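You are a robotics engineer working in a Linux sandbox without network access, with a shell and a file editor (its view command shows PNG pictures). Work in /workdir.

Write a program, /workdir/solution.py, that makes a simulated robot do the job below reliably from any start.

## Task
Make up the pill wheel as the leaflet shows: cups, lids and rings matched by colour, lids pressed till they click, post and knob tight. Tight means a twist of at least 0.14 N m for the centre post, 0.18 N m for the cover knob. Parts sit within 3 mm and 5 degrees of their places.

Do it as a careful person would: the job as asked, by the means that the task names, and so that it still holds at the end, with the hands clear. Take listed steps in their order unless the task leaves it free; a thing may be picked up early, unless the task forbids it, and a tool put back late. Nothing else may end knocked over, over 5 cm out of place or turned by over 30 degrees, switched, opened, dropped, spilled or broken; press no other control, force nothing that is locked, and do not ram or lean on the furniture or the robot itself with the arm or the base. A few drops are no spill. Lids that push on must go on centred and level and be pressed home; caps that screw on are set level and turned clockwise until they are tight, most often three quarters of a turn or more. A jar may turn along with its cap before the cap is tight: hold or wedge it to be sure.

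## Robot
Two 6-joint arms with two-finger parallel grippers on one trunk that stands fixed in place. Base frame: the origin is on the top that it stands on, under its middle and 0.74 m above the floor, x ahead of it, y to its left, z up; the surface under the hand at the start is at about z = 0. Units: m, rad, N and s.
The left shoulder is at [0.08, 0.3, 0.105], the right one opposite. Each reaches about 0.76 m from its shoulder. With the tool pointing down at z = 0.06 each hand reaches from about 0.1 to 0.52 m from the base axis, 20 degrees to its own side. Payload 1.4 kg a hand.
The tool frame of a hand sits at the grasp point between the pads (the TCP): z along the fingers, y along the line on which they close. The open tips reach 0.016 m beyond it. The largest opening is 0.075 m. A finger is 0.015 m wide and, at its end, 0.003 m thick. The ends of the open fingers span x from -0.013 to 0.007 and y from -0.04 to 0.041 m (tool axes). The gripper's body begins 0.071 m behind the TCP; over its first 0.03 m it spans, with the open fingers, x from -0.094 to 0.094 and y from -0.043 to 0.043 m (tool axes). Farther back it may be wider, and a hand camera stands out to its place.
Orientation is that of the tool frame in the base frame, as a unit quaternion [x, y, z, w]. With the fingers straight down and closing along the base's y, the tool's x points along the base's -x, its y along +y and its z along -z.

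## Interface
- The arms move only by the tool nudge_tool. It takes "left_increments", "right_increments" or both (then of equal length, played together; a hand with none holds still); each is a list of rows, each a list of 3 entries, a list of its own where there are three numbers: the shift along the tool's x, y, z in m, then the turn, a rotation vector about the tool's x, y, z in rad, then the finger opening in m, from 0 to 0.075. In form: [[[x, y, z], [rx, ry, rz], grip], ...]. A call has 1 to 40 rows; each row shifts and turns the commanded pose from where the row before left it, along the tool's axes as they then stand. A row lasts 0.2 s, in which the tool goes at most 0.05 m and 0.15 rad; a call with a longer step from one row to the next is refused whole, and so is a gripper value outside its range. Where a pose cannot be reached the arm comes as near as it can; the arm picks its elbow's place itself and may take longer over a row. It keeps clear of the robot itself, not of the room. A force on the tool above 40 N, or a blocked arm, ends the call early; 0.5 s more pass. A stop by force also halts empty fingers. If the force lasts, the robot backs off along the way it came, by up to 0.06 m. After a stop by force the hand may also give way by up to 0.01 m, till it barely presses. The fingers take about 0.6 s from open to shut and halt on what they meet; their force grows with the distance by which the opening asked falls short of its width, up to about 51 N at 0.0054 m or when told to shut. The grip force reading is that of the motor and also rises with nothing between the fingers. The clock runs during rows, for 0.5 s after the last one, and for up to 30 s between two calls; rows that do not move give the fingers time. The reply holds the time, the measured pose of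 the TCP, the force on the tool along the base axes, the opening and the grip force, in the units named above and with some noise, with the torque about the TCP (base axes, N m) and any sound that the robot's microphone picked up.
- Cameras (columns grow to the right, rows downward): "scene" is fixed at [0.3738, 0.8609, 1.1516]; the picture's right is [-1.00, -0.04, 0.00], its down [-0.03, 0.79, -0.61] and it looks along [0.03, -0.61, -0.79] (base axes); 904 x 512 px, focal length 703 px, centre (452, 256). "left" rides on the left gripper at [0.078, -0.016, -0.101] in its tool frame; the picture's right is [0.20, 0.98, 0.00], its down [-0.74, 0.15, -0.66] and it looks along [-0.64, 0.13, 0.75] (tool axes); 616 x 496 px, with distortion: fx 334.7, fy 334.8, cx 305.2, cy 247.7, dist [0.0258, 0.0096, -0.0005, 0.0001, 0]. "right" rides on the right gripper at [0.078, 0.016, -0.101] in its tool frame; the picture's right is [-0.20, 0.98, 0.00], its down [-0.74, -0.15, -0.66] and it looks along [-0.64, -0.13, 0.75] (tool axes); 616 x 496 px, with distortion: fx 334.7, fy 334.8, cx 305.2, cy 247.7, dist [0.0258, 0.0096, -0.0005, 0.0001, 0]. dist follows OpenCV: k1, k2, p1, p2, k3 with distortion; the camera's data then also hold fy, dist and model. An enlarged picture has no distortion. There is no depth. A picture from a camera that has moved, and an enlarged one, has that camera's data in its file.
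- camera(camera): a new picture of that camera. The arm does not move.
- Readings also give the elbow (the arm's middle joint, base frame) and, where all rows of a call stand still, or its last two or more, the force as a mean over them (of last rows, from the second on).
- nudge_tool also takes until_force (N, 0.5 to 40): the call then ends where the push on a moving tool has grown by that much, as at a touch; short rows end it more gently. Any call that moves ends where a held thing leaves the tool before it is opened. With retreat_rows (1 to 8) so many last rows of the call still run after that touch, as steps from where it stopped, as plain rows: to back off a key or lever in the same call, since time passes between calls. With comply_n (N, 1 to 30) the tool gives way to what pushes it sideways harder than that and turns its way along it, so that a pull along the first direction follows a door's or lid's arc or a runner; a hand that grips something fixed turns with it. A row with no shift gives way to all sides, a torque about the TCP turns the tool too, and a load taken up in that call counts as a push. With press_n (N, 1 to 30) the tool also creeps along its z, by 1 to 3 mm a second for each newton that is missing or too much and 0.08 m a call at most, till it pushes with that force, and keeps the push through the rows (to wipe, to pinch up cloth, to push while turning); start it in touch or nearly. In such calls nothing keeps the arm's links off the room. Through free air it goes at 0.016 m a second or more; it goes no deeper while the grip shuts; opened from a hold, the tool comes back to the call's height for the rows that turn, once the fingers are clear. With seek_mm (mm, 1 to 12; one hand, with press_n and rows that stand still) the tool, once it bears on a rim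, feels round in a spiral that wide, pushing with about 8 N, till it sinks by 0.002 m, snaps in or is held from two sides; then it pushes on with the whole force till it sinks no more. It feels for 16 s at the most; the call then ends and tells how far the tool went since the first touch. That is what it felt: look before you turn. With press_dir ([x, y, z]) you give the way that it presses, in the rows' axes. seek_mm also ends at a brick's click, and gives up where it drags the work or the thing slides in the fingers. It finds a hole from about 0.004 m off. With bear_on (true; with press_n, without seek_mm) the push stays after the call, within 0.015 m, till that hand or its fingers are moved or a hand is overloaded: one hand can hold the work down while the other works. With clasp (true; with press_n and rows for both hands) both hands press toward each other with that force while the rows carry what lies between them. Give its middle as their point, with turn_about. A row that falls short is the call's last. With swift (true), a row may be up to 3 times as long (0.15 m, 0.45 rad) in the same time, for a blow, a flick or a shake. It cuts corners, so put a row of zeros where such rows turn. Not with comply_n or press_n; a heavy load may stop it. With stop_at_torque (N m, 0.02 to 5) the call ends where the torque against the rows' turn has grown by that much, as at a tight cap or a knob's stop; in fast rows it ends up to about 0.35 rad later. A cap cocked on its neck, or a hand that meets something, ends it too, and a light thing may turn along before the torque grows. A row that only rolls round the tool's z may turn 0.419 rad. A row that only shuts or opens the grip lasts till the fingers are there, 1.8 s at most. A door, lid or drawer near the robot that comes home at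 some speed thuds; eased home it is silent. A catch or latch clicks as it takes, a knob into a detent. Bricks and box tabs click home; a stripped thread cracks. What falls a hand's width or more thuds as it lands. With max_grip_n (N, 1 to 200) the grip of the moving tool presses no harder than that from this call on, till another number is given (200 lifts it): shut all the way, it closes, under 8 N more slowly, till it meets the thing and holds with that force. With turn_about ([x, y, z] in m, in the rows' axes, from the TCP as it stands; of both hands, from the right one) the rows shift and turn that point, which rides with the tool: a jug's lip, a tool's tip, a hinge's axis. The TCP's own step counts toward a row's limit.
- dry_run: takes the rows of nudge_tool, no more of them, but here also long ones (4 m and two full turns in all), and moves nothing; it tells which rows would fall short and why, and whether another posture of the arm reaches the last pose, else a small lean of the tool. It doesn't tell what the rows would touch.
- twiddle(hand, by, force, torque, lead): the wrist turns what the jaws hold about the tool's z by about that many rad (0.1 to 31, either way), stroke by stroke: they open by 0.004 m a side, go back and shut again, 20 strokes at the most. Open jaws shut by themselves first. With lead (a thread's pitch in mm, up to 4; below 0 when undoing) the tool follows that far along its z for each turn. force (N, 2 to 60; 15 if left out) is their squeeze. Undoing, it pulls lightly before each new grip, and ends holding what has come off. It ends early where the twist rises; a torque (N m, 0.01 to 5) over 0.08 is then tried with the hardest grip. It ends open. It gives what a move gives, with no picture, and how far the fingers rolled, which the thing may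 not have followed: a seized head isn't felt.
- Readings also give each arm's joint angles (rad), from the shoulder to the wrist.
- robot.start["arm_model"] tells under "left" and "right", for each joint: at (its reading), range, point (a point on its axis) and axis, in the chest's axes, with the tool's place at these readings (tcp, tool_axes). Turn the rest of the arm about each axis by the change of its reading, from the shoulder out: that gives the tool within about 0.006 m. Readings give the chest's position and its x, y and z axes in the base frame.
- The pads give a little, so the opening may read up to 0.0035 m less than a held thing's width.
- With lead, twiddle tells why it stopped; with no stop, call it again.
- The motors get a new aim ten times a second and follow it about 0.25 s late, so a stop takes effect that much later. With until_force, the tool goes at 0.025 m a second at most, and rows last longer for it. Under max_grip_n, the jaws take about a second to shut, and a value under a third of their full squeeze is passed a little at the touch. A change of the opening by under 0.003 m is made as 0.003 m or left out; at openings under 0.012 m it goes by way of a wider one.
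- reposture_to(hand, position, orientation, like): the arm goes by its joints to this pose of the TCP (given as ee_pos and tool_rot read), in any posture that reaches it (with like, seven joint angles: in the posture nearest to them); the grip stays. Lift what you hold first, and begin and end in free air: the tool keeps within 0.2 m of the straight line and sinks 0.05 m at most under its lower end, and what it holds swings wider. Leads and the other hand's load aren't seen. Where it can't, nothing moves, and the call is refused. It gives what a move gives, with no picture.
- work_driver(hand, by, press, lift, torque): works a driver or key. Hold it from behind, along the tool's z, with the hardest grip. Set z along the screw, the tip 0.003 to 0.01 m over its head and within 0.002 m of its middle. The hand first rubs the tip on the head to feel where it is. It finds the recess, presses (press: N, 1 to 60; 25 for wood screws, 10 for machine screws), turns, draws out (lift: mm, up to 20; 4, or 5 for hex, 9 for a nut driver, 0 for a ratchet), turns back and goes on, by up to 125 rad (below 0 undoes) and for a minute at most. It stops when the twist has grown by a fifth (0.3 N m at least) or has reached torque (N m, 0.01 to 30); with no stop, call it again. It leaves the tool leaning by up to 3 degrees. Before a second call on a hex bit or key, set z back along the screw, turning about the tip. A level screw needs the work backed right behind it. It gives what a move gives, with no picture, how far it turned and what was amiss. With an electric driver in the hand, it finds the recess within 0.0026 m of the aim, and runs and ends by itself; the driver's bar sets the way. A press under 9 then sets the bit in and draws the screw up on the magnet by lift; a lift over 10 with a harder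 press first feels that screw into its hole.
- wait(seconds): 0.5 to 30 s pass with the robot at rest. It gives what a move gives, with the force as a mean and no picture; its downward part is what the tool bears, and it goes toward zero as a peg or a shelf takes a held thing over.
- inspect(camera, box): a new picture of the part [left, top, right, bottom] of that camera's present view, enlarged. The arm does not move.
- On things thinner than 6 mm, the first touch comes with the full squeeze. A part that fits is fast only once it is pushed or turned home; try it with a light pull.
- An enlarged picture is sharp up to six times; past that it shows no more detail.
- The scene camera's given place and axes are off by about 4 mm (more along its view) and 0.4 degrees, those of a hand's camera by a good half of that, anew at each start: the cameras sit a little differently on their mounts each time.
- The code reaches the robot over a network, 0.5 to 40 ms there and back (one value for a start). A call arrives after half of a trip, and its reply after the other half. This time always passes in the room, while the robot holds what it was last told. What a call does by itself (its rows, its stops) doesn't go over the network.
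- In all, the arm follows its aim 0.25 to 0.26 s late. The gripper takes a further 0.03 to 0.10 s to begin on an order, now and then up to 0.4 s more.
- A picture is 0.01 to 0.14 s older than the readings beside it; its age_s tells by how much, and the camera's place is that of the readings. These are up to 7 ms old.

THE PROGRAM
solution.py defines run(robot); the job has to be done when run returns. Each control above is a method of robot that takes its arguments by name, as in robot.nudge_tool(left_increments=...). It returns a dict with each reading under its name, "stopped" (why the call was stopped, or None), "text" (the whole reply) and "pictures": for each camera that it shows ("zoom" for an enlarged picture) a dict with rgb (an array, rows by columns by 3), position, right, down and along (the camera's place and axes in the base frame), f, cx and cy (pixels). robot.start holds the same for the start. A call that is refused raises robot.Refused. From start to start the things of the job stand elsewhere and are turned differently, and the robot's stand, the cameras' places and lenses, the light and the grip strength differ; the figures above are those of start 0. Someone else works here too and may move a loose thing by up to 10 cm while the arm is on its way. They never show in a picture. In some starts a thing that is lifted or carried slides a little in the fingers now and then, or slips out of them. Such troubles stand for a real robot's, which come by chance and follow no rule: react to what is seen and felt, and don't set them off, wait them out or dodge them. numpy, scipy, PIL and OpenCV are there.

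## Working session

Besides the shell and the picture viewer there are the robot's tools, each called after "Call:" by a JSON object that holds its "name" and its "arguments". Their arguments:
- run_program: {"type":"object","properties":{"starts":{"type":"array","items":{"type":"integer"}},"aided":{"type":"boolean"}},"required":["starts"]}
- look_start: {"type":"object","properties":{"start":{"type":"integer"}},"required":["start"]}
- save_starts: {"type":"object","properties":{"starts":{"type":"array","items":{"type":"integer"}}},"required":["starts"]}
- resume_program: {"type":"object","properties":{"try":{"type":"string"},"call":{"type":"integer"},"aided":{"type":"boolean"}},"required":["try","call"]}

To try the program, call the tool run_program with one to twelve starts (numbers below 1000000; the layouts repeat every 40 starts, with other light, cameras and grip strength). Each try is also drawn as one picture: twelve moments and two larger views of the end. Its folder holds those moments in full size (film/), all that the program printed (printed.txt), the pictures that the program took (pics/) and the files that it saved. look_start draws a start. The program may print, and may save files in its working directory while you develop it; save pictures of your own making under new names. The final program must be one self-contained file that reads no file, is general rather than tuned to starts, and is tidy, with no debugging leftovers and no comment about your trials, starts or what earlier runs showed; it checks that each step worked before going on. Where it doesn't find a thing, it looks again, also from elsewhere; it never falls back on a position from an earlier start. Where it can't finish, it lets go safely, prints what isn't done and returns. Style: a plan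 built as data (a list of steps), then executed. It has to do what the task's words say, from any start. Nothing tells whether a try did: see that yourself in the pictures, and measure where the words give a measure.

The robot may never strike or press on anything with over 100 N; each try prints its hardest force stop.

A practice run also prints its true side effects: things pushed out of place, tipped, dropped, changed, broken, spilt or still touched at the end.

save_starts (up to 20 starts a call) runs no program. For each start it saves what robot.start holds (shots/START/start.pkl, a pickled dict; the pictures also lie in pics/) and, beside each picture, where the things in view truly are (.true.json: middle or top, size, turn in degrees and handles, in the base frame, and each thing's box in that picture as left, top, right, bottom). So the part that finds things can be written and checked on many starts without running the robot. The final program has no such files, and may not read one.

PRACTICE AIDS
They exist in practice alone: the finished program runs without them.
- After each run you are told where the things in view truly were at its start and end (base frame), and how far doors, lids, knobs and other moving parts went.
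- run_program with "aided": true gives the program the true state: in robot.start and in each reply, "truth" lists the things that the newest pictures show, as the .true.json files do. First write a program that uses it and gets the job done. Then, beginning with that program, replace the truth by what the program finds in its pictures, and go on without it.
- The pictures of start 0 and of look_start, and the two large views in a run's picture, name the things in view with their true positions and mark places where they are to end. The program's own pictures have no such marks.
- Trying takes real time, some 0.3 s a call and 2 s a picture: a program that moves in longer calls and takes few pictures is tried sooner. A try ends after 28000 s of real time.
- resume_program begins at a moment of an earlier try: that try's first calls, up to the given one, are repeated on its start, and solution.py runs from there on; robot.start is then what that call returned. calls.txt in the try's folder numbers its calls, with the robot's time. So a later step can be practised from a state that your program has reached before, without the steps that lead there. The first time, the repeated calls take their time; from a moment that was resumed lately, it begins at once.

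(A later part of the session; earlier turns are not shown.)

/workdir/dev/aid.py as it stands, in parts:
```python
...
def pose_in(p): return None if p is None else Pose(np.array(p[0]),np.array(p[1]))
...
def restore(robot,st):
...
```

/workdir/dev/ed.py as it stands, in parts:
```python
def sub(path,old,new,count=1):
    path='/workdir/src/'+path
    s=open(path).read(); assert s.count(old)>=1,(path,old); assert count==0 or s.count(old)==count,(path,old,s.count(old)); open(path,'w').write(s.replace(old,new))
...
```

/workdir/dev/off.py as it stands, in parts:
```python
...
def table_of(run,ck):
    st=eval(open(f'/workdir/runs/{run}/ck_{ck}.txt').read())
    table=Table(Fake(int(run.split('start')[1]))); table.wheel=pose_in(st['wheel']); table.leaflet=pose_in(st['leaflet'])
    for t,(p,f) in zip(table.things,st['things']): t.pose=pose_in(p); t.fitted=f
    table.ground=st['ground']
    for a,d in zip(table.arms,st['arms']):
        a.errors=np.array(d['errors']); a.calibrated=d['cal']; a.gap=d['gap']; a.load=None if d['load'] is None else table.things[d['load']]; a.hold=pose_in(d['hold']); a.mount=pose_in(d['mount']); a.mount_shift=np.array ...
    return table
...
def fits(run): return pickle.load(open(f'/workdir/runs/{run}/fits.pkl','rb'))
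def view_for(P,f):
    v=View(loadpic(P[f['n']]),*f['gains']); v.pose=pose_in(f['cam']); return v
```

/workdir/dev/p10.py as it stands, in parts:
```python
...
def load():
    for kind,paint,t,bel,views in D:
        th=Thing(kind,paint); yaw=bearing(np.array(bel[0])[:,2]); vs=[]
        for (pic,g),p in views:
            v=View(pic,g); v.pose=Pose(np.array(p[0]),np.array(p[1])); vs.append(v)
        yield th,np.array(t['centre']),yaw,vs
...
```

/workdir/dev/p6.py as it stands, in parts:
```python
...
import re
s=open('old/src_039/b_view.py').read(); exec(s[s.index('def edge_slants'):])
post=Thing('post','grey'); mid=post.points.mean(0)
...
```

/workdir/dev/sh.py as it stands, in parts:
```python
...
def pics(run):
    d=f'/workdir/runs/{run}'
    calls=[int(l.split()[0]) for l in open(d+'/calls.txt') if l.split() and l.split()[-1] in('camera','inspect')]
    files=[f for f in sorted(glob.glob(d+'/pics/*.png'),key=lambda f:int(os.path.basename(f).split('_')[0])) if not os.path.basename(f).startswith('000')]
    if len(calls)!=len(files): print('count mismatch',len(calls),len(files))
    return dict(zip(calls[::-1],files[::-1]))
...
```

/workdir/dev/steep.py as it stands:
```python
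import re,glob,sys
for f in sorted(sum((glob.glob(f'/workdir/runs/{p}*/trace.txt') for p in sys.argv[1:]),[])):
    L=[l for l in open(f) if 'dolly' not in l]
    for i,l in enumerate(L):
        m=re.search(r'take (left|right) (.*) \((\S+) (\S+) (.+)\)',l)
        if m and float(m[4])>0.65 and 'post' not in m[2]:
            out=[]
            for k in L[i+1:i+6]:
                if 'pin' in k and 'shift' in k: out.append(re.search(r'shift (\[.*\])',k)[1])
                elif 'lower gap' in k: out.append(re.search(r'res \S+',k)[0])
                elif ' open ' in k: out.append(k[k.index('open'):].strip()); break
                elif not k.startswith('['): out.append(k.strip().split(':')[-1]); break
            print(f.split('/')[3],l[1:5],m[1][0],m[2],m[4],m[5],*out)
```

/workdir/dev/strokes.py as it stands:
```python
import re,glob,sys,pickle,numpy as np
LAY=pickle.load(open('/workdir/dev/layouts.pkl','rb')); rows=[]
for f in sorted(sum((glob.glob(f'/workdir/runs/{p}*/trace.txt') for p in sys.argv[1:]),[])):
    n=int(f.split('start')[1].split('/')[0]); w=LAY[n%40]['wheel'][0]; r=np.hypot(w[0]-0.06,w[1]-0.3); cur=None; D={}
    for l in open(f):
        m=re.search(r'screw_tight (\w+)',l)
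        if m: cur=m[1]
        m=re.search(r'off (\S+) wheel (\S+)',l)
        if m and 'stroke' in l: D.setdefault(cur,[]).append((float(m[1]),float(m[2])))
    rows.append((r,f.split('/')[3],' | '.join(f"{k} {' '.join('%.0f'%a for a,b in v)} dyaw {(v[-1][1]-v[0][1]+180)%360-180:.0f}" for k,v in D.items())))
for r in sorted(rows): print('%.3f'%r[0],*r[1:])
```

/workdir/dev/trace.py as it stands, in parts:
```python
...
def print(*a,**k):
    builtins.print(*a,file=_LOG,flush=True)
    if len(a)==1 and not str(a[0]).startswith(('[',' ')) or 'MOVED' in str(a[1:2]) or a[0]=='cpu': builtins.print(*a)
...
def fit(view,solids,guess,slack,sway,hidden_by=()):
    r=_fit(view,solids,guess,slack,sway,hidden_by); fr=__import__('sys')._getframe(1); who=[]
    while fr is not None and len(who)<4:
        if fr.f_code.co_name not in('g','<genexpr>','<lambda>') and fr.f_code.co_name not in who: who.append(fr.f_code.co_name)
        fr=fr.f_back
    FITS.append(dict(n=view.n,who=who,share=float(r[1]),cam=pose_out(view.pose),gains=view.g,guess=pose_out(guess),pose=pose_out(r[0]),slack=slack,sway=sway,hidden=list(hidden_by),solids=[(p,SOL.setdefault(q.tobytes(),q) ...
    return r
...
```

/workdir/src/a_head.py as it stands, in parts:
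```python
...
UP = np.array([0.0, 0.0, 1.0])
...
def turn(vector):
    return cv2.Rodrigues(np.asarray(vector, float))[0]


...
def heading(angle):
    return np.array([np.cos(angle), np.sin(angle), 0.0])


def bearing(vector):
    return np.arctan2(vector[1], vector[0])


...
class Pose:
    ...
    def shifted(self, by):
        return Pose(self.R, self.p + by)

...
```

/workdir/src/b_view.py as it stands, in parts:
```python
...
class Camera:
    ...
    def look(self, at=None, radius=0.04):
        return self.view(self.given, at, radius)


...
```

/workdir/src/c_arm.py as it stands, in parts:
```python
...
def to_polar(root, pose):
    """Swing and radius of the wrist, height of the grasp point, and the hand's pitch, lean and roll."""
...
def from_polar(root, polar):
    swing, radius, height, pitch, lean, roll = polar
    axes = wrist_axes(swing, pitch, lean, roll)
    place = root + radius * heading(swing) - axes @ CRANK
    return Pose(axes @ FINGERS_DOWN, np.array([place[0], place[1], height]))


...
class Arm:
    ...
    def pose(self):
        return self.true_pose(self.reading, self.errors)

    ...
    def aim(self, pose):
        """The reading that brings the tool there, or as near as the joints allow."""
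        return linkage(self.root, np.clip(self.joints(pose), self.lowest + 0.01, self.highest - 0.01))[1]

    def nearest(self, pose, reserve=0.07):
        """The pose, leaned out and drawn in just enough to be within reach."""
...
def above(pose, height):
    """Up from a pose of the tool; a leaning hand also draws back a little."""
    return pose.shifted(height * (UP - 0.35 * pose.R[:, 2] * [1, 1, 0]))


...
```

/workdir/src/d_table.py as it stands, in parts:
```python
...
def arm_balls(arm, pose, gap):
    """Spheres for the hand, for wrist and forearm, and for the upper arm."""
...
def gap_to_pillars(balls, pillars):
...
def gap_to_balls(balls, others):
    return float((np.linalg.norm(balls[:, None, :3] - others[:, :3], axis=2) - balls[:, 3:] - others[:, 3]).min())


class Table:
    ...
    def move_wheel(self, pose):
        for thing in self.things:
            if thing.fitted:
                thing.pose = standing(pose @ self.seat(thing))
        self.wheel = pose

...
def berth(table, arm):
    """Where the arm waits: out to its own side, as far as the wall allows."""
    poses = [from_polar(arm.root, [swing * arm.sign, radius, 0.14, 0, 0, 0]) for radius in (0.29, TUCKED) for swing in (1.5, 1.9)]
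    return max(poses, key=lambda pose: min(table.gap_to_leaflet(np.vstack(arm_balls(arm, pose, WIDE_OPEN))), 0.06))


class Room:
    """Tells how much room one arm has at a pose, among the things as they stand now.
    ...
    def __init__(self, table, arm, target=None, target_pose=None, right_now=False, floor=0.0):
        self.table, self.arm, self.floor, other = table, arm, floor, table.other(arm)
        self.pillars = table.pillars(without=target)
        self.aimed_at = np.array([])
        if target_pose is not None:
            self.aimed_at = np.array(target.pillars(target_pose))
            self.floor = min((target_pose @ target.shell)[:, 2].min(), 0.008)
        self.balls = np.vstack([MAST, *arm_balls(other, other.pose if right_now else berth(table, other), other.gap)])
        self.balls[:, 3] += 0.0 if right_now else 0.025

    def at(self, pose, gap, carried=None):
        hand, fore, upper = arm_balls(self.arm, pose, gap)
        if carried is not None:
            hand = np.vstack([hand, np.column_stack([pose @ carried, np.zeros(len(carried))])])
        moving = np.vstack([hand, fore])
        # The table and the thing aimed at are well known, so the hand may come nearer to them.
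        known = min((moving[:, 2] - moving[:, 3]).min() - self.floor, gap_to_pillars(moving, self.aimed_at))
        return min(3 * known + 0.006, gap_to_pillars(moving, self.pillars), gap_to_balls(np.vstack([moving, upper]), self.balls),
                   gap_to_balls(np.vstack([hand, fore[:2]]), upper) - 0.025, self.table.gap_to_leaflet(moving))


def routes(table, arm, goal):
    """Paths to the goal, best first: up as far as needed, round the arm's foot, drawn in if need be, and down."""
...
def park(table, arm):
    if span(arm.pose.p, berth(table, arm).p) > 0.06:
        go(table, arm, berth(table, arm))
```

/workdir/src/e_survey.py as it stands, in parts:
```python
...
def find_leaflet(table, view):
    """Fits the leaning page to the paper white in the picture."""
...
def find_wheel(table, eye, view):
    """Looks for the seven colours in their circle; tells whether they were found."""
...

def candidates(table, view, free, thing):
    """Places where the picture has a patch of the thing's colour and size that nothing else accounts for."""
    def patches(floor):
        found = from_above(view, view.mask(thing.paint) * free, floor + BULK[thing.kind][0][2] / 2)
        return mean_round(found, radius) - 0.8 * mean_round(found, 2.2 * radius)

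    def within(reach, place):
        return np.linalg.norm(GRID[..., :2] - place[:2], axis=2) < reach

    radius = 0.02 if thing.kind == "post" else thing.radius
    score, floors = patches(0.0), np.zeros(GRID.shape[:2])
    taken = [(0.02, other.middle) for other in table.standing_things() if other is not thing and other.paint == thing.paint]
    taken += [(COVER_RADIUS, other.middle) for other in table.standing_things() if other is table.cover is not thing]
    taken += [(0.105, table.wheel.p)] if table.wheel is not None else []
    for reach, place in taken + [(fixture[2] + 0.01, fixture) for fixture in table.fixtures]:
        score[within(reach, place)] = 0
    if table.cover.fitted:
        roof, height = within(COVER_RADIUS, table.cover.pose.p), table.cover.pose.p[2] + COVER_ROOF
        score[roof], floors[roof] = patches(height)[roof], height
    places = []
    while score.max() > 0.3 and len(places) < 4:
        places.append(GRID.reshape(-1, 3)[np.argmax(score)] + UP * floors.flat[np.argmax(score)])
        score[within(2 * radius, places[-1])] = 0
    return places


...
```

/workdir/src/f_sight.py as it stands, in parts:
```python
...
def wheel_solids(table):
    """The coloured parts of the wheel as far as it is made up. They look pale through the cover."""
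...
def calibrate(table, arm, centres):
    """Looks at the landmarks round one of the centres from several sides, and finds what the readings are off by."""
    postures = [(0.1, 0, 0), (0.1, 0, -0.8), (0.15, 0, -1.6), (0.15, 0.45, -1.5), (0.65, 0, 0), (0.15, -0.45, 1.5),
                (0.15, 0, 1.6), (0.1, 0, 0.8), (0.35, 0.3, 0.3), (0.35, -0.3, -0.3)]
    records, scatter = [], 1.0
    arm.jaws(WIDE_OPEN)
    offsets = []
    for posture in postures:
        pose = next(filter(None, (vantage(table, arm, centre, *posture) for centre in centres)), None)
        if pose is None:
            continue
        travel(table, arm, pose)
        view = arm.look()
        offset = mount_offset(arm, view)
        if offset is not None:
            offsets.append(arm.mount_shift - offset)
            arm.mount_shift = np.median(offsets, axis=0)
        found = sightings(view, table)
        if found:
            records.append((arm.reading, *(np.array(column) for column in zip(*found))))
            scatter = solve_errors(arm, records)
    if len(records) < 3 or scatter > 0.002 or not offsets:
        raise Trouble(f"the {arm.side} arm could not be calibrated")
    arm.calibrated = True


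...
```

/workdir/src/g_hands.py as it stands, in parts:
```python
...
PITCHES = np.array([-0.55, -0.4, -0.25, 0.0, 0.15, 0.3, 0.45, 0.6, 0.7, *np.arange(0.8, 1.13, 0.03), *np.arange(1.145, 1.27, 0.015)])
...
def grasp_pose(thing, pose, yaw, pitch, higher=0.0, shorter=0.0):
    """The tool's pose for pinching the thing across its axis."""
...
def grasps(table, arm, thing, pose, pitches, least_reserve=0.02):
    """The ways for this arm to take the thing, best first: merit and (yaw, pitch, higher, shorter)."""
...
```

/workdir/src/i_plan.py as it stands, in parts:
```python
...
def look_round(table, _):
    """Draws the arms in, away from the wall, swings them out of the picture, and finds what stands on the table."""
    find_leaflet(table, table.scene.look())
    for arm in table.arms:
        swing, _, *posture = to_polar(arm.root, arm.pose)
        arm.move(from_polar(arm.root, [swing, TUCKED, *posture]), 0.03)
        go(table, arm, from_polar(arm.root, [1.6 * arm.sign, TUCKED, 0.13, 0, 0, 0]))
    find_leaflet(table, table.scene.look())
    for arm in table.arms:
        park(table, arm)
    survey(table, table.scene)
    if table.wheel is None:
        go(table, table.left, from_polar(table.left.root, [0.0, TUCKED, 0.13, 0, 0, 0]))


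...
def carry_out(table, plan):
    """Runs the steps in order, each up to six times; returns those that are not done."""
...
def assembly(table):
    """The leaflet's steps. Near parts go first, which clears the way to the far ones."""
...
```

```bash
cd /workdir && ls -t runs/049_start3203/ck* | head -2; cat > /tmp/a.py <<'EOF'
exec(open('/workdir/dev/off.py').read())
import os
ck=max(glob.glob('/workdir/runs/049_start3203/ck*'),key=lambda f:eval(open(f).read())['n']); print(ck)
table=table_of('049_start3203',ck.split('ck_')[1][:-4]); lid=table.lids['blue']; arm=table.right
for a in table.arms: a.reading=a.aim(berth(table,a))
print(arm.gap, arm.errors*1000)
room=Room(table,arm,right_now=True)
for w,way in grasps(table,arm,lid,lid.pose,PITCHES)[:7]:
    g=grasp_pose(lid,lid.pose,*way); print('%.2f'%w,np.degrees(way[0])%360,way[1],to_polar(arm.root,g))
    for gap in (0.05,0.075):
      out=[]
      for h in (0.045,):
        e=to_polar(arm.root,arm.nearest(above(g,h)))
        for z in (e[2],0.08,0.1,0.12,0.14):
            e[2]=z; p=from_polar(arm.root,e); hh,f,u=arm_balls(arm,p,gap); m=np.vstack([hh,f])
            out.append('z%.0f:%.0f(p%.0f s%.0f)'%(z*1000,room.at(p,gap)*1000,gap_to_pillars(m,room.pillars)*1000,1000*(gap_to_balls(np.vstack([hh,f[:2]]),u)-0.025)))
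      arm.gap=gap
      print('   ',gap,*out,len(list(routes(table,arm,arm.nearest(above(g,0.045))))))
EOF
OMP_NUM_THREADS=1 python /tmp/a.py
```

```text
runs/049_start3203/ck_purple_lid.txt
runs/049_start3203/ck_orange_lid.txt
/workdir/runs/049_start3203/ck_purple_lid.txt
0.0496 [ -4.45  11.98 -18.92 -19.85   1.7   45.21  -7.63  -7.17  -3.31  -8.02  -7.93   9.24   1.76   0.35  -7.47 -10.95]
1.24 113.24543256044058 -0.55 [ 2.35  0.21  0.02 -0.52  0.19 -0.32]
    0.05 z64:18(p38 s18) z80:12(p41 s12) z100:6(p41 s6) z120:4(p41 s4) z140:9(p41 s9) 0
    0.075 z64:12(p34 s12) z80:6(p34 s6) z100:-2(p34 s-2) z120:-3(p34 s-3) z140:2(p34 s2) 0
1.19 113.24543256044058 -0.4 [ 2.39  0.19  0.02 -0.37  0.16 -0.38]
    0.05 z65:12(p38 s12) z80:9(p40 s9) z100:5(p40 s5) z120:3(p40 s3) z140:7(p40 s7) 1
    0.075 z65:7(p33 s7) z80:3(p33 s3) z100:-3(p33 s-3) z120:-5(p33 s-5) z140:-0(p33 s-0) 0
1.17 103.24543256044058 -0.55 [ 2.25  0.2   0.02 -0.51  0.23 -0.39]
    0.05 z64:12(p38 s12) z80:8(p38 s8) z100:3(p38 s3) z120:2(p38 s2) z140:7(p38 s7) 1
    0.075 z64:5(p29 s5) z80:-0(p29 s-0) z100:-6(p29 s-6) z120:-8(p29 s-8) z140:-2(p29 s-2) 0
0.82 123.24543256044058 -0.55 [ 2.45  0.22  0.02 -0.53  0.16 -0.26]
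    0.05 z64:13(p38 s13) z80:15(p45 s15) z100:9(p45 s9) z120:8(p45 s8) z140:11(p45 s11) 0
    0.075 z64:13(p41 s13) z80:12(p41 s12) z100:4(p41 s4) z120:3(p41 s3) z140:6(p41 s6) 0
0.62 123.24543256044058 -0.4 [ 2.48  0.2   0.02 -0.38  0.13 -0.31]
    0.05 z65:10(p38 s10) z80:14(p44 s14) z100:8(p44 s8) z120:6(p44 s6) z140:10(p44 s10) 1
    0.075 z65:10(p39 s10) z80:10(p39 s10) z100:3(p39 s3) z120:1(p39 s1) z140:5(p39 s5) 1
```

```bash
cd /workdir && cat > dev/level.py <<'EOF'
exec(open('/workdir/dev/off.py').read())
LAY=pickle.load(open('/workdir/dev/layouts.pkl','rb'))
for f in sorted(glob.glob('/workdir/runs/0[34]*/fits.pkl')):
    run=f.split('/')[3]; F=[x for x in fits(run) if 'find_wheel' in x['who'] and 'look_round' in x['who'] and x['n']<20]
    if not F: continue
    x=F[-1]; v=view_for(pics(run),x); pose=pose_in(x['pose']); w=LAY[int(run.split('start')[1])%40]['wheel'][0]; out=heading(bearing(w-v.pose.p)); e0=(pose.p-w)@out
    for _ in range(4): pose,share=fit(v,x['solids'],pose,0.005,np.array([1e-4,1e-4,0.05]))
    ray=w-v.pose.p
    print(run,'elev %.0f d %.1f'%(np.degrees(np.arcsin(-ray[2]/np.linalg.norm(ray))),np.linalg.norm(ray)),'err %.0f -> %.0f z %.0f share %.2f %.2f'%(e0*1000,(pose.p-w)@out*1000,pose.p[2]*1000,x['share'],share))
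EOF
OMP_NUM_THREADS=1 python dev/level.py
```

```text
034_start10 elev 58 d 1.5 err 4 -> 4 z 1 share 0.92 0.91
034_start1022 elev 56 d 1.2 err 0 -> 3 z -4 share 0.86 0.87
034_start1023 elev 55 d 1.1 err 6 -> 0 z 8 share 0.68 0.70
034_start1026 elev 16 d 1.4 err 101 -> 101 z 2 share 0.06 0.08
034_start1047 elev 42 d 1.1 err -4 -> -4 z -0 share 0.91 0.91
034_start1071 elev 34 d 1.9 err -32 -> -9 z -16 share 0.63 0.78
034_start1074 elev 24 d 1.7 err -34 -> -12 z -10 share 0.48 0.64
034_start16 elev 52 d 1.2 err -0 -> 1 z -2 share 0.89 0.88
035_start1022 elev 56 d 1.2 err 0 -> 3 z -4 share 0.85 0.87
035_start1023 elev 55 d 1.1 err 6 -> 0 z 8 share 0.68 0.70
035_start1071 elev 34 d 1.9 err -32 -> -9 z -16 share 0.63 0.78
035_start2000 elev 43 d 1.4 err 10 -> -1 z 11 share 0.87 0.91
035_start2001 elev 73 d 1.5 err 4 -> 3 z 4 share 0.86 0.85
035_start2002 elev 39 d 1.1 err 11 -> 3 z 7 share 0.88 0.89
035_start2004 elev 56 d 1.5 err 4 -> 6 z -3 share 0.87 0.87
035_start2005 elev 41 d 1.1 err -5 -> -3 z -4 share 0.91 0.91
035_start2008 elev 71 d 1.5 err -6 -> -6 z 2 share 0.91 0.91
035_start2009 elev 51 d 1.5 err 5 -> 4 z 2 share 0.91 0.92
035_start2012 elev 55 d 1.1 err -4 -> 1 z -8 share 0.91 0.92
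039_start2011 elev 31 d 1.0 err 1 -> 6 z -3 share 0.88 0.88
039_start2013 elev 23 d 0.9 err -22 -> -21 z -0 share 0.24 0.23
039_start2015 elev 35 d 1.2 err 1 -> -3 z 3 share 0.89 0.89
039_start2017 elev 44 d 1.1 err 1 -> 3 z -2 share 0.93 0.93
039_start2018 elev 51 d 1.9 err -10 -> -1 z -10 share 0.47 0.48
039_start2020 elev 72 d 1.5 err -4 -> -3 z -3 share 0.91 0.91
039_start2021 elev 44 d 1.1 err 7 -> 5 z 2 share 0.91 0.91
039_start2024 elev 75 d 1.2 err 0 -> -1 z 4 share 0.88 0.87
039_start2025 elev 47 d 1.1 err -2 -> -3 z 2 share 0.92 0.91
039_start2027 elev 59 d 1.1 err -11 -> -10 z -2 share 0.89 0.90
039_start2028 elev 71 d 1.2 err 5 -> 8 z -4 share 0.09 0.08
039_start2029 elev 70 d 1.6 err 10 -> 9 z 3 share 0.83 0.83
041_start3003 elev 41 d 1.5 err 5 -> -0 z 5 share 0.90 0.90
041_start3007 elev 58 d 1.1 err 8 -> 5 z 7 share 0.92 0.92
041_start3036 elev 49 d 1.1 err -9 -> -10 z 2 share 0.92 0.91
041_start3039 elev 54 d 1.1 err 3 -> 3 z -1 share 0.92 0.92
047_start3123 elev 37 d 1.5 err -4 -> 6 z -8 share 0.89 0.90
047_start3124 elev 44 d 1.0 err 8 -> 2 z 7 share 0.90 0.91
047_start3125 elev 45 d 1.8 err -10 -> -9 z -2 share 0.94 0.93
047_start3127 elev 54 d 1.8 err 6 -> 3 z 4 share 0.90 0.90
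047_start3135 elev 34 d 1.5 err 16 -> 2 z 10 share 0.83 0.89
047_start3144 elev 43 d 1.4 err 12 -> 6 z 6 share 0.91 0.91
047_start3145 elev 47 d 1.1 err 3 -> 5 z -3 share 0.92 0.93
047_start3147 elev 72 d 1.5 err -2 -> -1 z -2 share 0.87 0.87
047_start3151 elev 38 d 1.2 err -1 -> 4 z -4 share 0.89 0.90
047_start3152 elev 42 d 1.2 err 14 -> 5 z 8 share 0.79 0.81
047_start3156 elev 40 d 1.1 err 5 -> 5 z 0 share 0.91 0.91
047_start3159 elev 61 d 1.1 err 3 -> -2 z 10 share 0.83 0.91
049_start3200 elev 14 d 2.2 err 60 -> 29 z 8 share 0.52 0.75
049_start3203 elev 43 d 1.2 err -2 -> 1 z -4 share 0.90 0.91
049_start3204 elev 56 d 1.1 err -1 -> -1 z -0 share 0.88 0.89
049_start3205 elev 38 d 1.4 err -4 -> 3 z -7 share 0.92 0.90
049_start3214 elev 38 d 1.5 err 18 -> -6 z 19 share 0.57 0.85
049_start3215 elev 37 d 1.2 err 5 -> 10 z -4 share 0.89 0.90
049_start3217 elev 54 d 1.5 err 298 -> 299 z -1 share 0.05 0.05
049_start3222 elev 59 d 1.2 err 1 -> -2 z 6 share 0.90 0.91
049_start3224 elev 39 d 1.1 err 9 -> -1 z 9 share 0.81 0.88
049_start3225 elev 59 d 1.1 err 5 -> 3 z 4 share 0.93 0.93
049_start3231 elev 51 d 1.5 err -8 -> -0 z -10 share 0.85 0.88
049_start3239 elev 45 d 1.1 err 5 -> 2 z 4 share 0.92 0.93
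```

```bash
cd /workdir && cat > /tmp/e.py <<'EOF'
exec(open('/workdir/dev/ed.py').read())
sub('d_table.py','''        self.balls[:, 3] += 0.0 if right_now else 0.025
''','''        self.balls[:, 3] += 0.0 if right_now else 0.025
        self.own_margin = 0.012 if right_now else 0.025
''')
sub('d_table.py','upper) - 0.025, self.table','upper) - self.own_margin, self.table')
sub('b_view.py','''        return self.view(self.given, at, radius)
''','''        view = self.view(self.given, at, radius)
        view.pose = self.given
        return view
''')
sub('e_survey.py','''def candidates(''','''def level_scene(table):
    """The wheel's size tells how far off it is; corrects the scene camera's pose till the wheel stands on the table there."""
    scene = table.scene
    if not find_wheel(table, scene, scene.look()):
        return
    view, pose = scene.look(table.wheel.p, 0.13), table.wheel
    for _ in range(8):
        pose, share = fit(view, wheel_solids(table), pose, 0.007, np.array([1e-4, 1e-4, 0.05]))
    if share > 0.55:
        ray = pose.p - scene.given.p
        scene.given = Pose(turn(np.cross(UP, ray) * pose.p[2] / (ray @ ray)), pose.p * [1, 1, 0]) @ scene.given.shifted(-pose.p)
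        table.move_wheel(pose.shifted(-UP * pose.p))


def candidates(''')
sub('i_plan.py','''    find_leaflet(table, table.scene.look())
    for arm in table.arms:
        park(table, arm)
''','''    level_scene(table)
    find_leaflet(table, table.scene.look())
    for arm in table.arms:
        park(table, arm)
''')
sub('f_sight.py','scatter > 0.002 or','scatter > 0.003 or')
EOF
python /tmp/e.py; OMP_NUM_THREADS=1 python /tmp/a.py | grep -E "^    0.05|^[01]" | cut -c1-20,95-; sed -i 's/for _ in range(4): pose,share=fit(v,x\[.solids.\],pose,0.005/for _ in range(8): pose,share=fit(v,x["solids"],pose,0.007/' dev/level.py;  OMP_NUM_THREADS=1 python dev/level.py | awk '$3<40'; cat > dev/x_rest.py <<'EOF'
def _run(robot):
    table=restore(robot,CK)
    plan=[s for s in assembly(table) if not s[1].fitted]
    for a in table.arms: a.gap=0.05
    print([a[2] for a in carry_out(table,plan[:STEPS]+[(withdraw,table.left,'away')])])
EOF
echo "STEPS=2" > /tmp/st.py; dev/res.sh runs/049_start3203/ck_purple_lid.txt dev/trace.py dev/x_rest.py /tmp/st.py
```

```text
0.0496 [ -4.45  11.91.76   0.35  -7.47 -10.95]
1.24 113.24543256044
    0.05 z64:31(p38 
1.19 113.24543256044
    0.05 z65:25(p38 
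1.17 103.24543256044
    0.05 z64:25(p38 
0.82 123.24543256044
    0.05 z64:26(p38 
0.62 123.24543256044
    0.05 z65:23(p38 
034_start1026 elev 16 d 1.4 err 101 -> 99 z 2 share 0.06 0.08
034_start1071 elev 34 d 1.9 err -32 -> -7 z -18 share 0.63 0.78
034_start1074 elev 24 d 1.7 err -34 -> 6 z -18 share 0.48 0.63
035_start1071 elev 34 d 1.9 err -32 -> -7 z -18 share 0.63 0.78
035_start2002 elev 39 d 1.1 err 11 -> 3 z 7 share 0.88 0.89
039_start2011 elev 31 d 1.0 err 1 -> 6 z -3 share 0.88 0.88
039_start2013 elev 23 d 0.9 err -22 -> -21 z -0 share 0.24 0.23
039_start2015 elev 35 d 1.2 err 1 -> -3 z 3 share 0.89 0.89
047_start3123 elev 37 d 1.5 err -4 -> 6 z -8 share 0.89 0.90
047_start3135 elev 34 d 1.5 err 16 -> 2 z 10 share 0.83 0.89
047_start3151 elev 38 d 1.2 err -1 -> 4 z -4 share 0.89 0.90
049_start3200 elev 14 d 2.2 err 60 -> -4 z 16 share 0.52 0.82
049_start3205 elev 38 d 1.4 err -4 -> 3 z -7 share 0.92 0.90
049_start3214 elev 38 d 1.5 err 18 -> -6 z 19 share 0.57 0.85
049_start3215 elev 37 d 1.2 err 5 -> 10 z -4 share 0.89 0.90
049_start3224 elev 39 d 1.1 err 9 -> -1 z 9 share 0.81 0.88
```

Call:
{"name": "resume_program", "arguments": {"try": "049_start3203", "call": 847, "aided": true}}

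```text
start 3203: the program ran to its end; ended at 1256 s after 79 calls; force stops 0; side effects: none; picture: runs/050_start3203/film.png
truly, at the start (base frame, m): pill wheel base middle [0.292, 0.056, 0.013], turned -139.0 degrees; red pill cup middle [0.436, 0.129, 0.014], turned -83.0 degrees; orange pill cup middle [0.308, 0.28, 0.014], turned 64.0 degrees; yellow pill cup middle [0.57, 0.329, 0.014], turned -124.0 degrees; green pill cup middle [0.408, 0.303, 0.014], turned 63.0 degrees; blue pill cup middle [0.367, 0.2, 0.014], turned -16.0 degrees; purple pill cup middle [0.491, 0.232, 0.014], turned -29.0 degrees; pink pill cup middle [0.499, 0.305, 0.014], turned 51.0 degrees; clear cover middle [0.64, 0.148, 0.029], turned -161.0 degrees; red cup lid middle [-0.042, -0.098, 0.006], turned 83.0 degrees; orange cup lid middle [0.192, -0.171, 0.006], turned -180.0 degrees; yellow cup lid middle [0.064, -0.086, 0.006], turned 157.0 degrees; green cup lid middle [0.0, -0.178, 0.006], turned -153.0 degrees; blue cup lid middle [-0.036, -0.266, 0.006], turned 112.0 degrees; purple cup lid middle [0.139, -0.202, 0.006], turned 136.0 degrees; pink cup lid middle [0.119, -0.034, 0.006], turned 143.0 degrees
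truly, at the end (base frame, m): pill wheel base middle [0.293, 0.054, 0.013], turned -143.0 degrees; red pill cup middle [0.259, 0.101, 0.028], turned -123.0 degrees; orange pill cup middle [0.309, 0.11, 0.028], turned 44.0 degrees; yellow pill cup middle [0.347, 0.078, 0.028], turned -84.0 degrees; green pill cup middle [0.345, 0.028, 0.028], turned 23.0 degrees; blue pill cup middle [0.305, -0.003, 0.028], turned -46.0 degrees; purple pill cup middle [0.256, 0.01, 0.028], turned -138.0 degrees; pink pill cup middle [0.235, 0.056, 0.028], turned -20.0 degrees; clear cover middle [0.64, 0.148, 0.029], turned -161.0 degrees; red cup lid middle [0.259, 0.101, 0.042], turned -38.0 degrees; orange cup lid middle [0.309, 0.11, 0.042], turned -40.0 degrees; yellow cup lid middle [0.347, 0.078, 0.042], turned -135.0 degrees; green cup lid middle [0.345, 0.028, 0.042], turned 148.0 degrees; blue cup lid middle [0.305, -0.003, 0.042], turned 91.0 degrees; purple cup lid middle [0.256, 0.01, 0.042], turned -144.0 degrees; pink cup lid middle [0.235, 0.056, 0.042], turned 143.0 degrees
cpu 28 calls 910 time 1255.6
```

```bash
cd /workdir && cut -c1-170 runs/050_start3203/trace.txt | head -12; python dev/strokes.py 049; python dev/steep.py 049 | awk '$5>0.95 || $6>0.95' | cut -c1-150; grep -E "stroke|screw_tight" runs/049_start3215/trace.txt | cut -c1-150; for s in runs/049*/; do echo $s $(grep -A1 "stroke" $s/trace.txt | grep height | sed 's/.*height//'); done
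```

```text
[ 835 1128.5s] place blue lid
[ 837 1128.5s]    -> barred right [ -37.74 -265.71   19.28] 113 32
[ 838 1128.5s]  take right blue lid (8.4342 -0.4000 0.0000 0.0000)
[ 842 1157.5s]     -> pin blue lid shift [-5.55 -2.95  1.66] share 0.98 hollow 1.02
[ 846 1161.5s]     -> lower gap 10 res 0.38 [[0,1,0],[-1,-1,0],[0,0,0],[-1,0,0]]
[ 849 1165.5s]    -> blue lid: off [ -1.89 -10.24 -15.82] tilt 0/0 open 0.0346 seen [-0.19  0.57 -0.04]
[ 849 1165.5s]  set_down right P[0. 0. 0.]t0
[ 860 1195.2s]  take left blue lid (-1.4745 0.0000 0.0000 0.0000)
[ 864 1206.8s]     -> pin blue lid shift [-1.89  0.14  1.51] share 1.00 hollow 1.01
[ 869 1211.7s]     -> lower gap 10 res 0.29 [[-1,0,-3],[-1,0,0],[1,0,1],[-1,0,-2],[0,0,0]]
[ 872 1215.4s]    -> blue lid: off [ -2.48  -5.38 -14.99] tilt 0/0 open 0.0351 seen [-0.02 -0.09 -0.14]
[ 872 1215.4s]  set_on blue lid
0.277 049_start3217 post 0 2 1 0 2 1 3 2 dyaw 2 | knob 1 0 0 1 1 2 1 1 2 0 4 0 dyaw -2
0.285 049_start3224 post 1 1 0 1 0 2 2 2 dyaw 2 | knob 0 0 0 0 0 0 1 1 0 1 0 0 dyaw 0
0.337 049_start3203 post 1 2 2 1 1 1 3 2 dyaw 1
0.347 049_start3239 post 1 1 1 0 1 3 1 3 dyaw 1 | knob 1 0 1 0 2 0 0 1 0 0 0 1 dyaw -0
0.367 049_start3205 post 1 1 2 2 1 1 2 3 dyaw 0 | knob 1 1 2 2 1 2 2 2 2 4 2 dyaw 2
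0.375 049_start3204 post 1 1 0 0 2 1 0 2 dyaw 1 | knob 1 0 1 1 0 1 1 0 0 2 1 1 dyaw -0
0.394 049_start3200 
0.399 049_start3225 post 1 0 1 0 1 3 1 4 dyaw -1 | knob 0 2 2 1 2 2 2 1 2 2 2 2 dyaw -3
0.401 049_start3231 post 0 1 2 1 0 0 3 4 dyaw 3 | knob 2 1 1 1 0 0 0 1 1 0 1 1 dyaw -0
0.403 049_start3222 post 0 0 1 0 3 1 1 2 dyaw -1 | knob 0 0 1 1 1 1 0 1 1 0 0 3 dyaw -0
0.412 049_start3214 post 0 1 1 2 2 1 3 6 dyaw 1 | knob 0 2 2 2 2 3 3 3 2 3 4 dyaw 2
0.421 049_start3215 post 0 3 2 2 0 2 3 6 dyaw -7 | knob 1 1 1 1 1 1 1 1 1 1 1 0 1 1 3 2 dyaw 1
049_start3204 1037 l cover 1.1900 0.0020 0.0000 [ 0.46  0.26 -1.29] res 0.13 open 0.0332 seen False
049_start3205  542 l green cup 0.8000 0.0000 0.0000 [-4.58 -1.15  2.02] res 0.31 open 0.0341 seen [ 0.15 -0.32 -0.21]
049_start3205  599 l yellow cup 0.8900 0.0000 0.0000 [4.01 4.94 0.64] res 0.22 open 0.0341 seen [-0.11 -0.27  0.17]
049_start3205  979 l cover 1.1900 0.0020 0.0000 [-0.84  0.27 -0.43] res 0.10 open 0.033 seen False
049_start3215  605 l yellow cup 0.8300 0.0000 0.0000 [1.81 1.82 1.67] res 0.28 open 0.0342 seen [ 0.52 -0.13 -0.77]
049_start3215  997 l cover 1.1900 0.0020 0.0000 [-0.1  -0.76  1.69] res 0.06 open 0.0324 seen False
049_start3217  653 l green cup 0.8900 0.0000 0.0000 [9.71 6.33 2.96] res 0.20 open 0.0334 seen [ 0.4   0.16 -0.6 ]
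049_start3217 1088 l cover 1.1000 0.0000 0.0000 [-3.88  1.15  7.34] res 0.25 open 0.0329 seen False
049_start3222  570 l yellow cup 0.8000 0.0000 0.0000 [-1.08  1.95  1.86] res 0.31 open 0.0341 seen [ 0.26 -0.09 -0.38]
049_start3222  956 l cover 1.0100 0.0000 0.0000 [-2.3   2.55  2.15] res 0.26 open 0.0333 seen [-0.17 -0.07  0.25]
049_start3224  567 l yellow cup 0.7000 0.0000 0.0000 [-5.56  3.46  0.56] res 0.22 open 0.0342 seen [ 0.24  0.18 -0.26]
049_start3224 1022 l cover 1.1900 0.0020 0.0000 [-1.18  1.78 -0.09] res 0.15 open 0.0327 seen False
049_start3225  488 l yellow cup 0.9800 0.0020 0.0000 [ 3.3  -2.68  4.49] res 0.05 open 0.0342 seen False
049_start3225  543 l green cup 1.0100 0.0070 0.0000 [-0.37 -3.76  2.73] res 0.05 open 0.0333 seen [ 0.81 -0.01 -1.23]
049_start3225  922 l cover 1.1900 0.0020 0.0000 [ 1.65 -1.95  0.87] res 0.09 open 0.0325 seen False
049_start3231  648 l yellow cup 0.7000 0.0000 0.0000 [ 4.69  1.28 -1.17] res 0.24 open 0.0333 seen [0.02 0.03 0.07]
049_start3231 1123 l cover 1.1900 0.0020 0.0000 [-1.43 -1.07 -1.04] res 0.06 open 0.0333 seen False
049_start3239  543 l yellow cup 0.8000 0.0000 0.0000 [-1.27  1.82  4.24] res 0.32 open 0.0342 seen [ 0.84  0.02 -1.24]
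049_start3239  998 l cover 1.2050 0.0040 0.0000 [-2.79  0.33  0.95] res 0.03 open 0.0331 seen False
[ 224  275.2s] screw_tight post
[ 238  296.0s]    -> stroke z 54.5 -> 52.4 off 0.5 wheel 136.7 0.02 [1.4, -2.5, 11.0] 0.0249 False
[ 245  316.7s]    -> stroke z 53.7 -> 51.6 off 2.9 wheel 135.4 0.02 [-0.1, -1.0, 10.2] 0.0249 False
[ 253  337.6s]    -> stroke z 55.2 -> 53.1 off 2.0 wheel 131.8 0.0 [2.4, -2.1, 12.1] 0.0252 False
[ 260  358.7s]    -> stroke z 54.1 -> 52.4 off 2.1 wheel 131.7 0.01 [-1.4, -0.3, 10.0] 0.0249 False
[ 268  381.2s]    -> stroke z 55.7 -> 53.2 off 0.2 wheel 131.0 0.02 [-1.3, 0.2, 9.5] 0.0246 False
[ 279  406.5s]    -> stroke z 56.0 -> 54.4 off 1.6 wheel 130.9 0.11 [2.7, -3.5, 11.9] 0.0252 False
[ 287  425.5s]    -> stroke z 55.3 -> 55.0 off 2.8 wheel 129.6 -0.09 [-1.7, 0.7, -0.1] 0.0249 True
[ 296  437.9s]    -> stroke z 56.6 -> 56.9 off 5.8 wheel 129.6 -0.14 [10.8, -5.4, 1.6] 0.0246 True
[1133 1362.2s] screw_tight knob
[1145 1381.6s]    -> stroke z 94.9 -> 92.3 off 1.2 wheel 122.1 0.08 [-5.3, 2.5, 11.1] 0.0288 False
[1153 1398.6s]    -> stroke z 95.5 -> 92.5 off 1.2 wheel 122.0 0.0 [-2.4, 2.3, 14.3] 0.0291 False
[1162 1416.5s]    -> stroke z 97.7 -> 95.0 off 0.7 wheel 122.1 0.03 [-1.0, 1.9, 14.2] 0.0291 False
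[1171 1433.7s]    -> stroke z 98.4 -> 95.8 off 0.7 wheel 122.0 0.08 [0.3, -0.2, 14.8] 0.0291 False
[1179 1450.7s]    -> stroke z 96.3 -> 93.5 off 1.1 wheel 122.0 0.0 [-2.5, 1.8, 15.2] 0.0291 False
[1188 1469.0s]    -> stroke z 98.4 -> 95.9 off 0.6 wheel 122.0 -0.01 [1.9, 0.5, 16.2] 0.0291 False
[1196 1486.7s]    -> stroke z 97.9 -> 95.2 off 0.6 wheel 122.1 0.04 [2.1, -0.2, 15.8] 0.0291 False
[1205 1504.6s]    -> stroke z 96.7 -> 94.4 off 0.8 wheel 122.0 0.03 [-2.6, 2.5, 11.7] 0.0288 False
[1214 1522.1s]    -> stroke z 98.8 -> 95.7 off 0.8 wheel 122.0 0.03 [-4.0, 1.7, 13.7] 0.0285 False
[1223 1540.0s]    -> stroke z 97.7 -> 95.1 off 0.8 wheel 121.9 0.07 [0.0, 1.5, 14.4] 0.0285 False
[1232 1557.9s]    -> stroke z 97.7 -> 95.0 off 1.1 wheel 121.8 0.06 [-0.4, 0.4, 14.3] 0.0285 False
[1240 1574.9s]    -> stroke z 97.2 -> 94.2 off 0.5 wheel 121.8 -0.01 [-8.5, 4.9, 11.4] 0.0288 False
[1248 1591.8s]    -> stroke z 97.3 -> 94.5 off 0.7 wheel 122.1 0.07 [-3.3, 2.0, 13.6] 0.0285 False
[1257 1609.8s]    -> stroke z 97.1 -> 94.3 off 1.4 wheel 121.7 0.04 [-3.0, 2.3, 12.8] 0.0288 False
[1266 1626.4s]    -> stroke z 98.7 -> 98.5 off 2.6 wheel 121.6 -0.07 [-0.5, -0.7, -0.2] 0.0285 True
[1274 1636.9s]    -> stroke z 95.5 -> 95.5 off 2.4 wheel 122.9 -0.05 [4.5, -1.9, 0.6] 0.0285 True
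runs/049_start3200/
runs/049_start3203/ -0.5 truth [[0.0, 0.026], 90]
runs/049_start3204/ -0.7 truth [[0.0, 0.026], 90] -0.2 truth [[0.0, 0.018], 0]
runs/049_start3205/ -1.1 truth [[0.0, 0.068], 0] 0.2 truth [None, None]
runs/049_start3214/ -0.1 truth [[0.014, 0.082], 0] -0.3 truth [None, None]
runs/049_start3215/ -1.4 truth [None, None] -0.2 truth [None, None]
runs/049_start3217/ -0.4 truth [[0.014, 0.082], 0] 0.0 truth [[0.0, 0.018], 0]
runs/049_start3222/ -0.2 truth [None, None] 0.1 truth [None, None]
runs/049_start3224/ -1.2 truth [[0.0, 0.026], 90] -0.4 truth [[0.0, 0.018], 0]
runs/049_start3225/ -0.2 truth [[0.014, 0.082], 0] 0.3 truth [[0.0, 0.018], 0]
runs/049_start3231/ -0.7 truth [[0.0, 0.026], 90] -0.5 truth [[0.0, 0.018], 0]
runs/049_start3239/ -1.1 truth [None, None] -0.3 truth [None, None]
```

```bash
cd /workdir && ls && mkdir -p old/src_051 && cp src/*.py old/src_051/ && wc -l src/*.py && cat dev/build.sh && ls runs 2>/dev/null | tail -5
```

```text
__pycache__
dev
old
pics
runs
shots
solution.py
src
start0
view
  112 src/a_head.py
  292 src/b_view.py
  216 src/c_arm.py
  278 src/d_table.py
  198 src/e_survey.py
  192 src/f_sight.py
  233 src/g_hands.py
  201 src/h_fit.py
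  104 src/i_plan.py
 1826 total
#!/bin/bash
# usage: build.sh [extra dev files]
cd /workdir; cat src/*.py "$@" > solution.py; python -m py_compile solution.py
049_start3224
049_start3225
049_start3231
049_start3239
050_start3203
```

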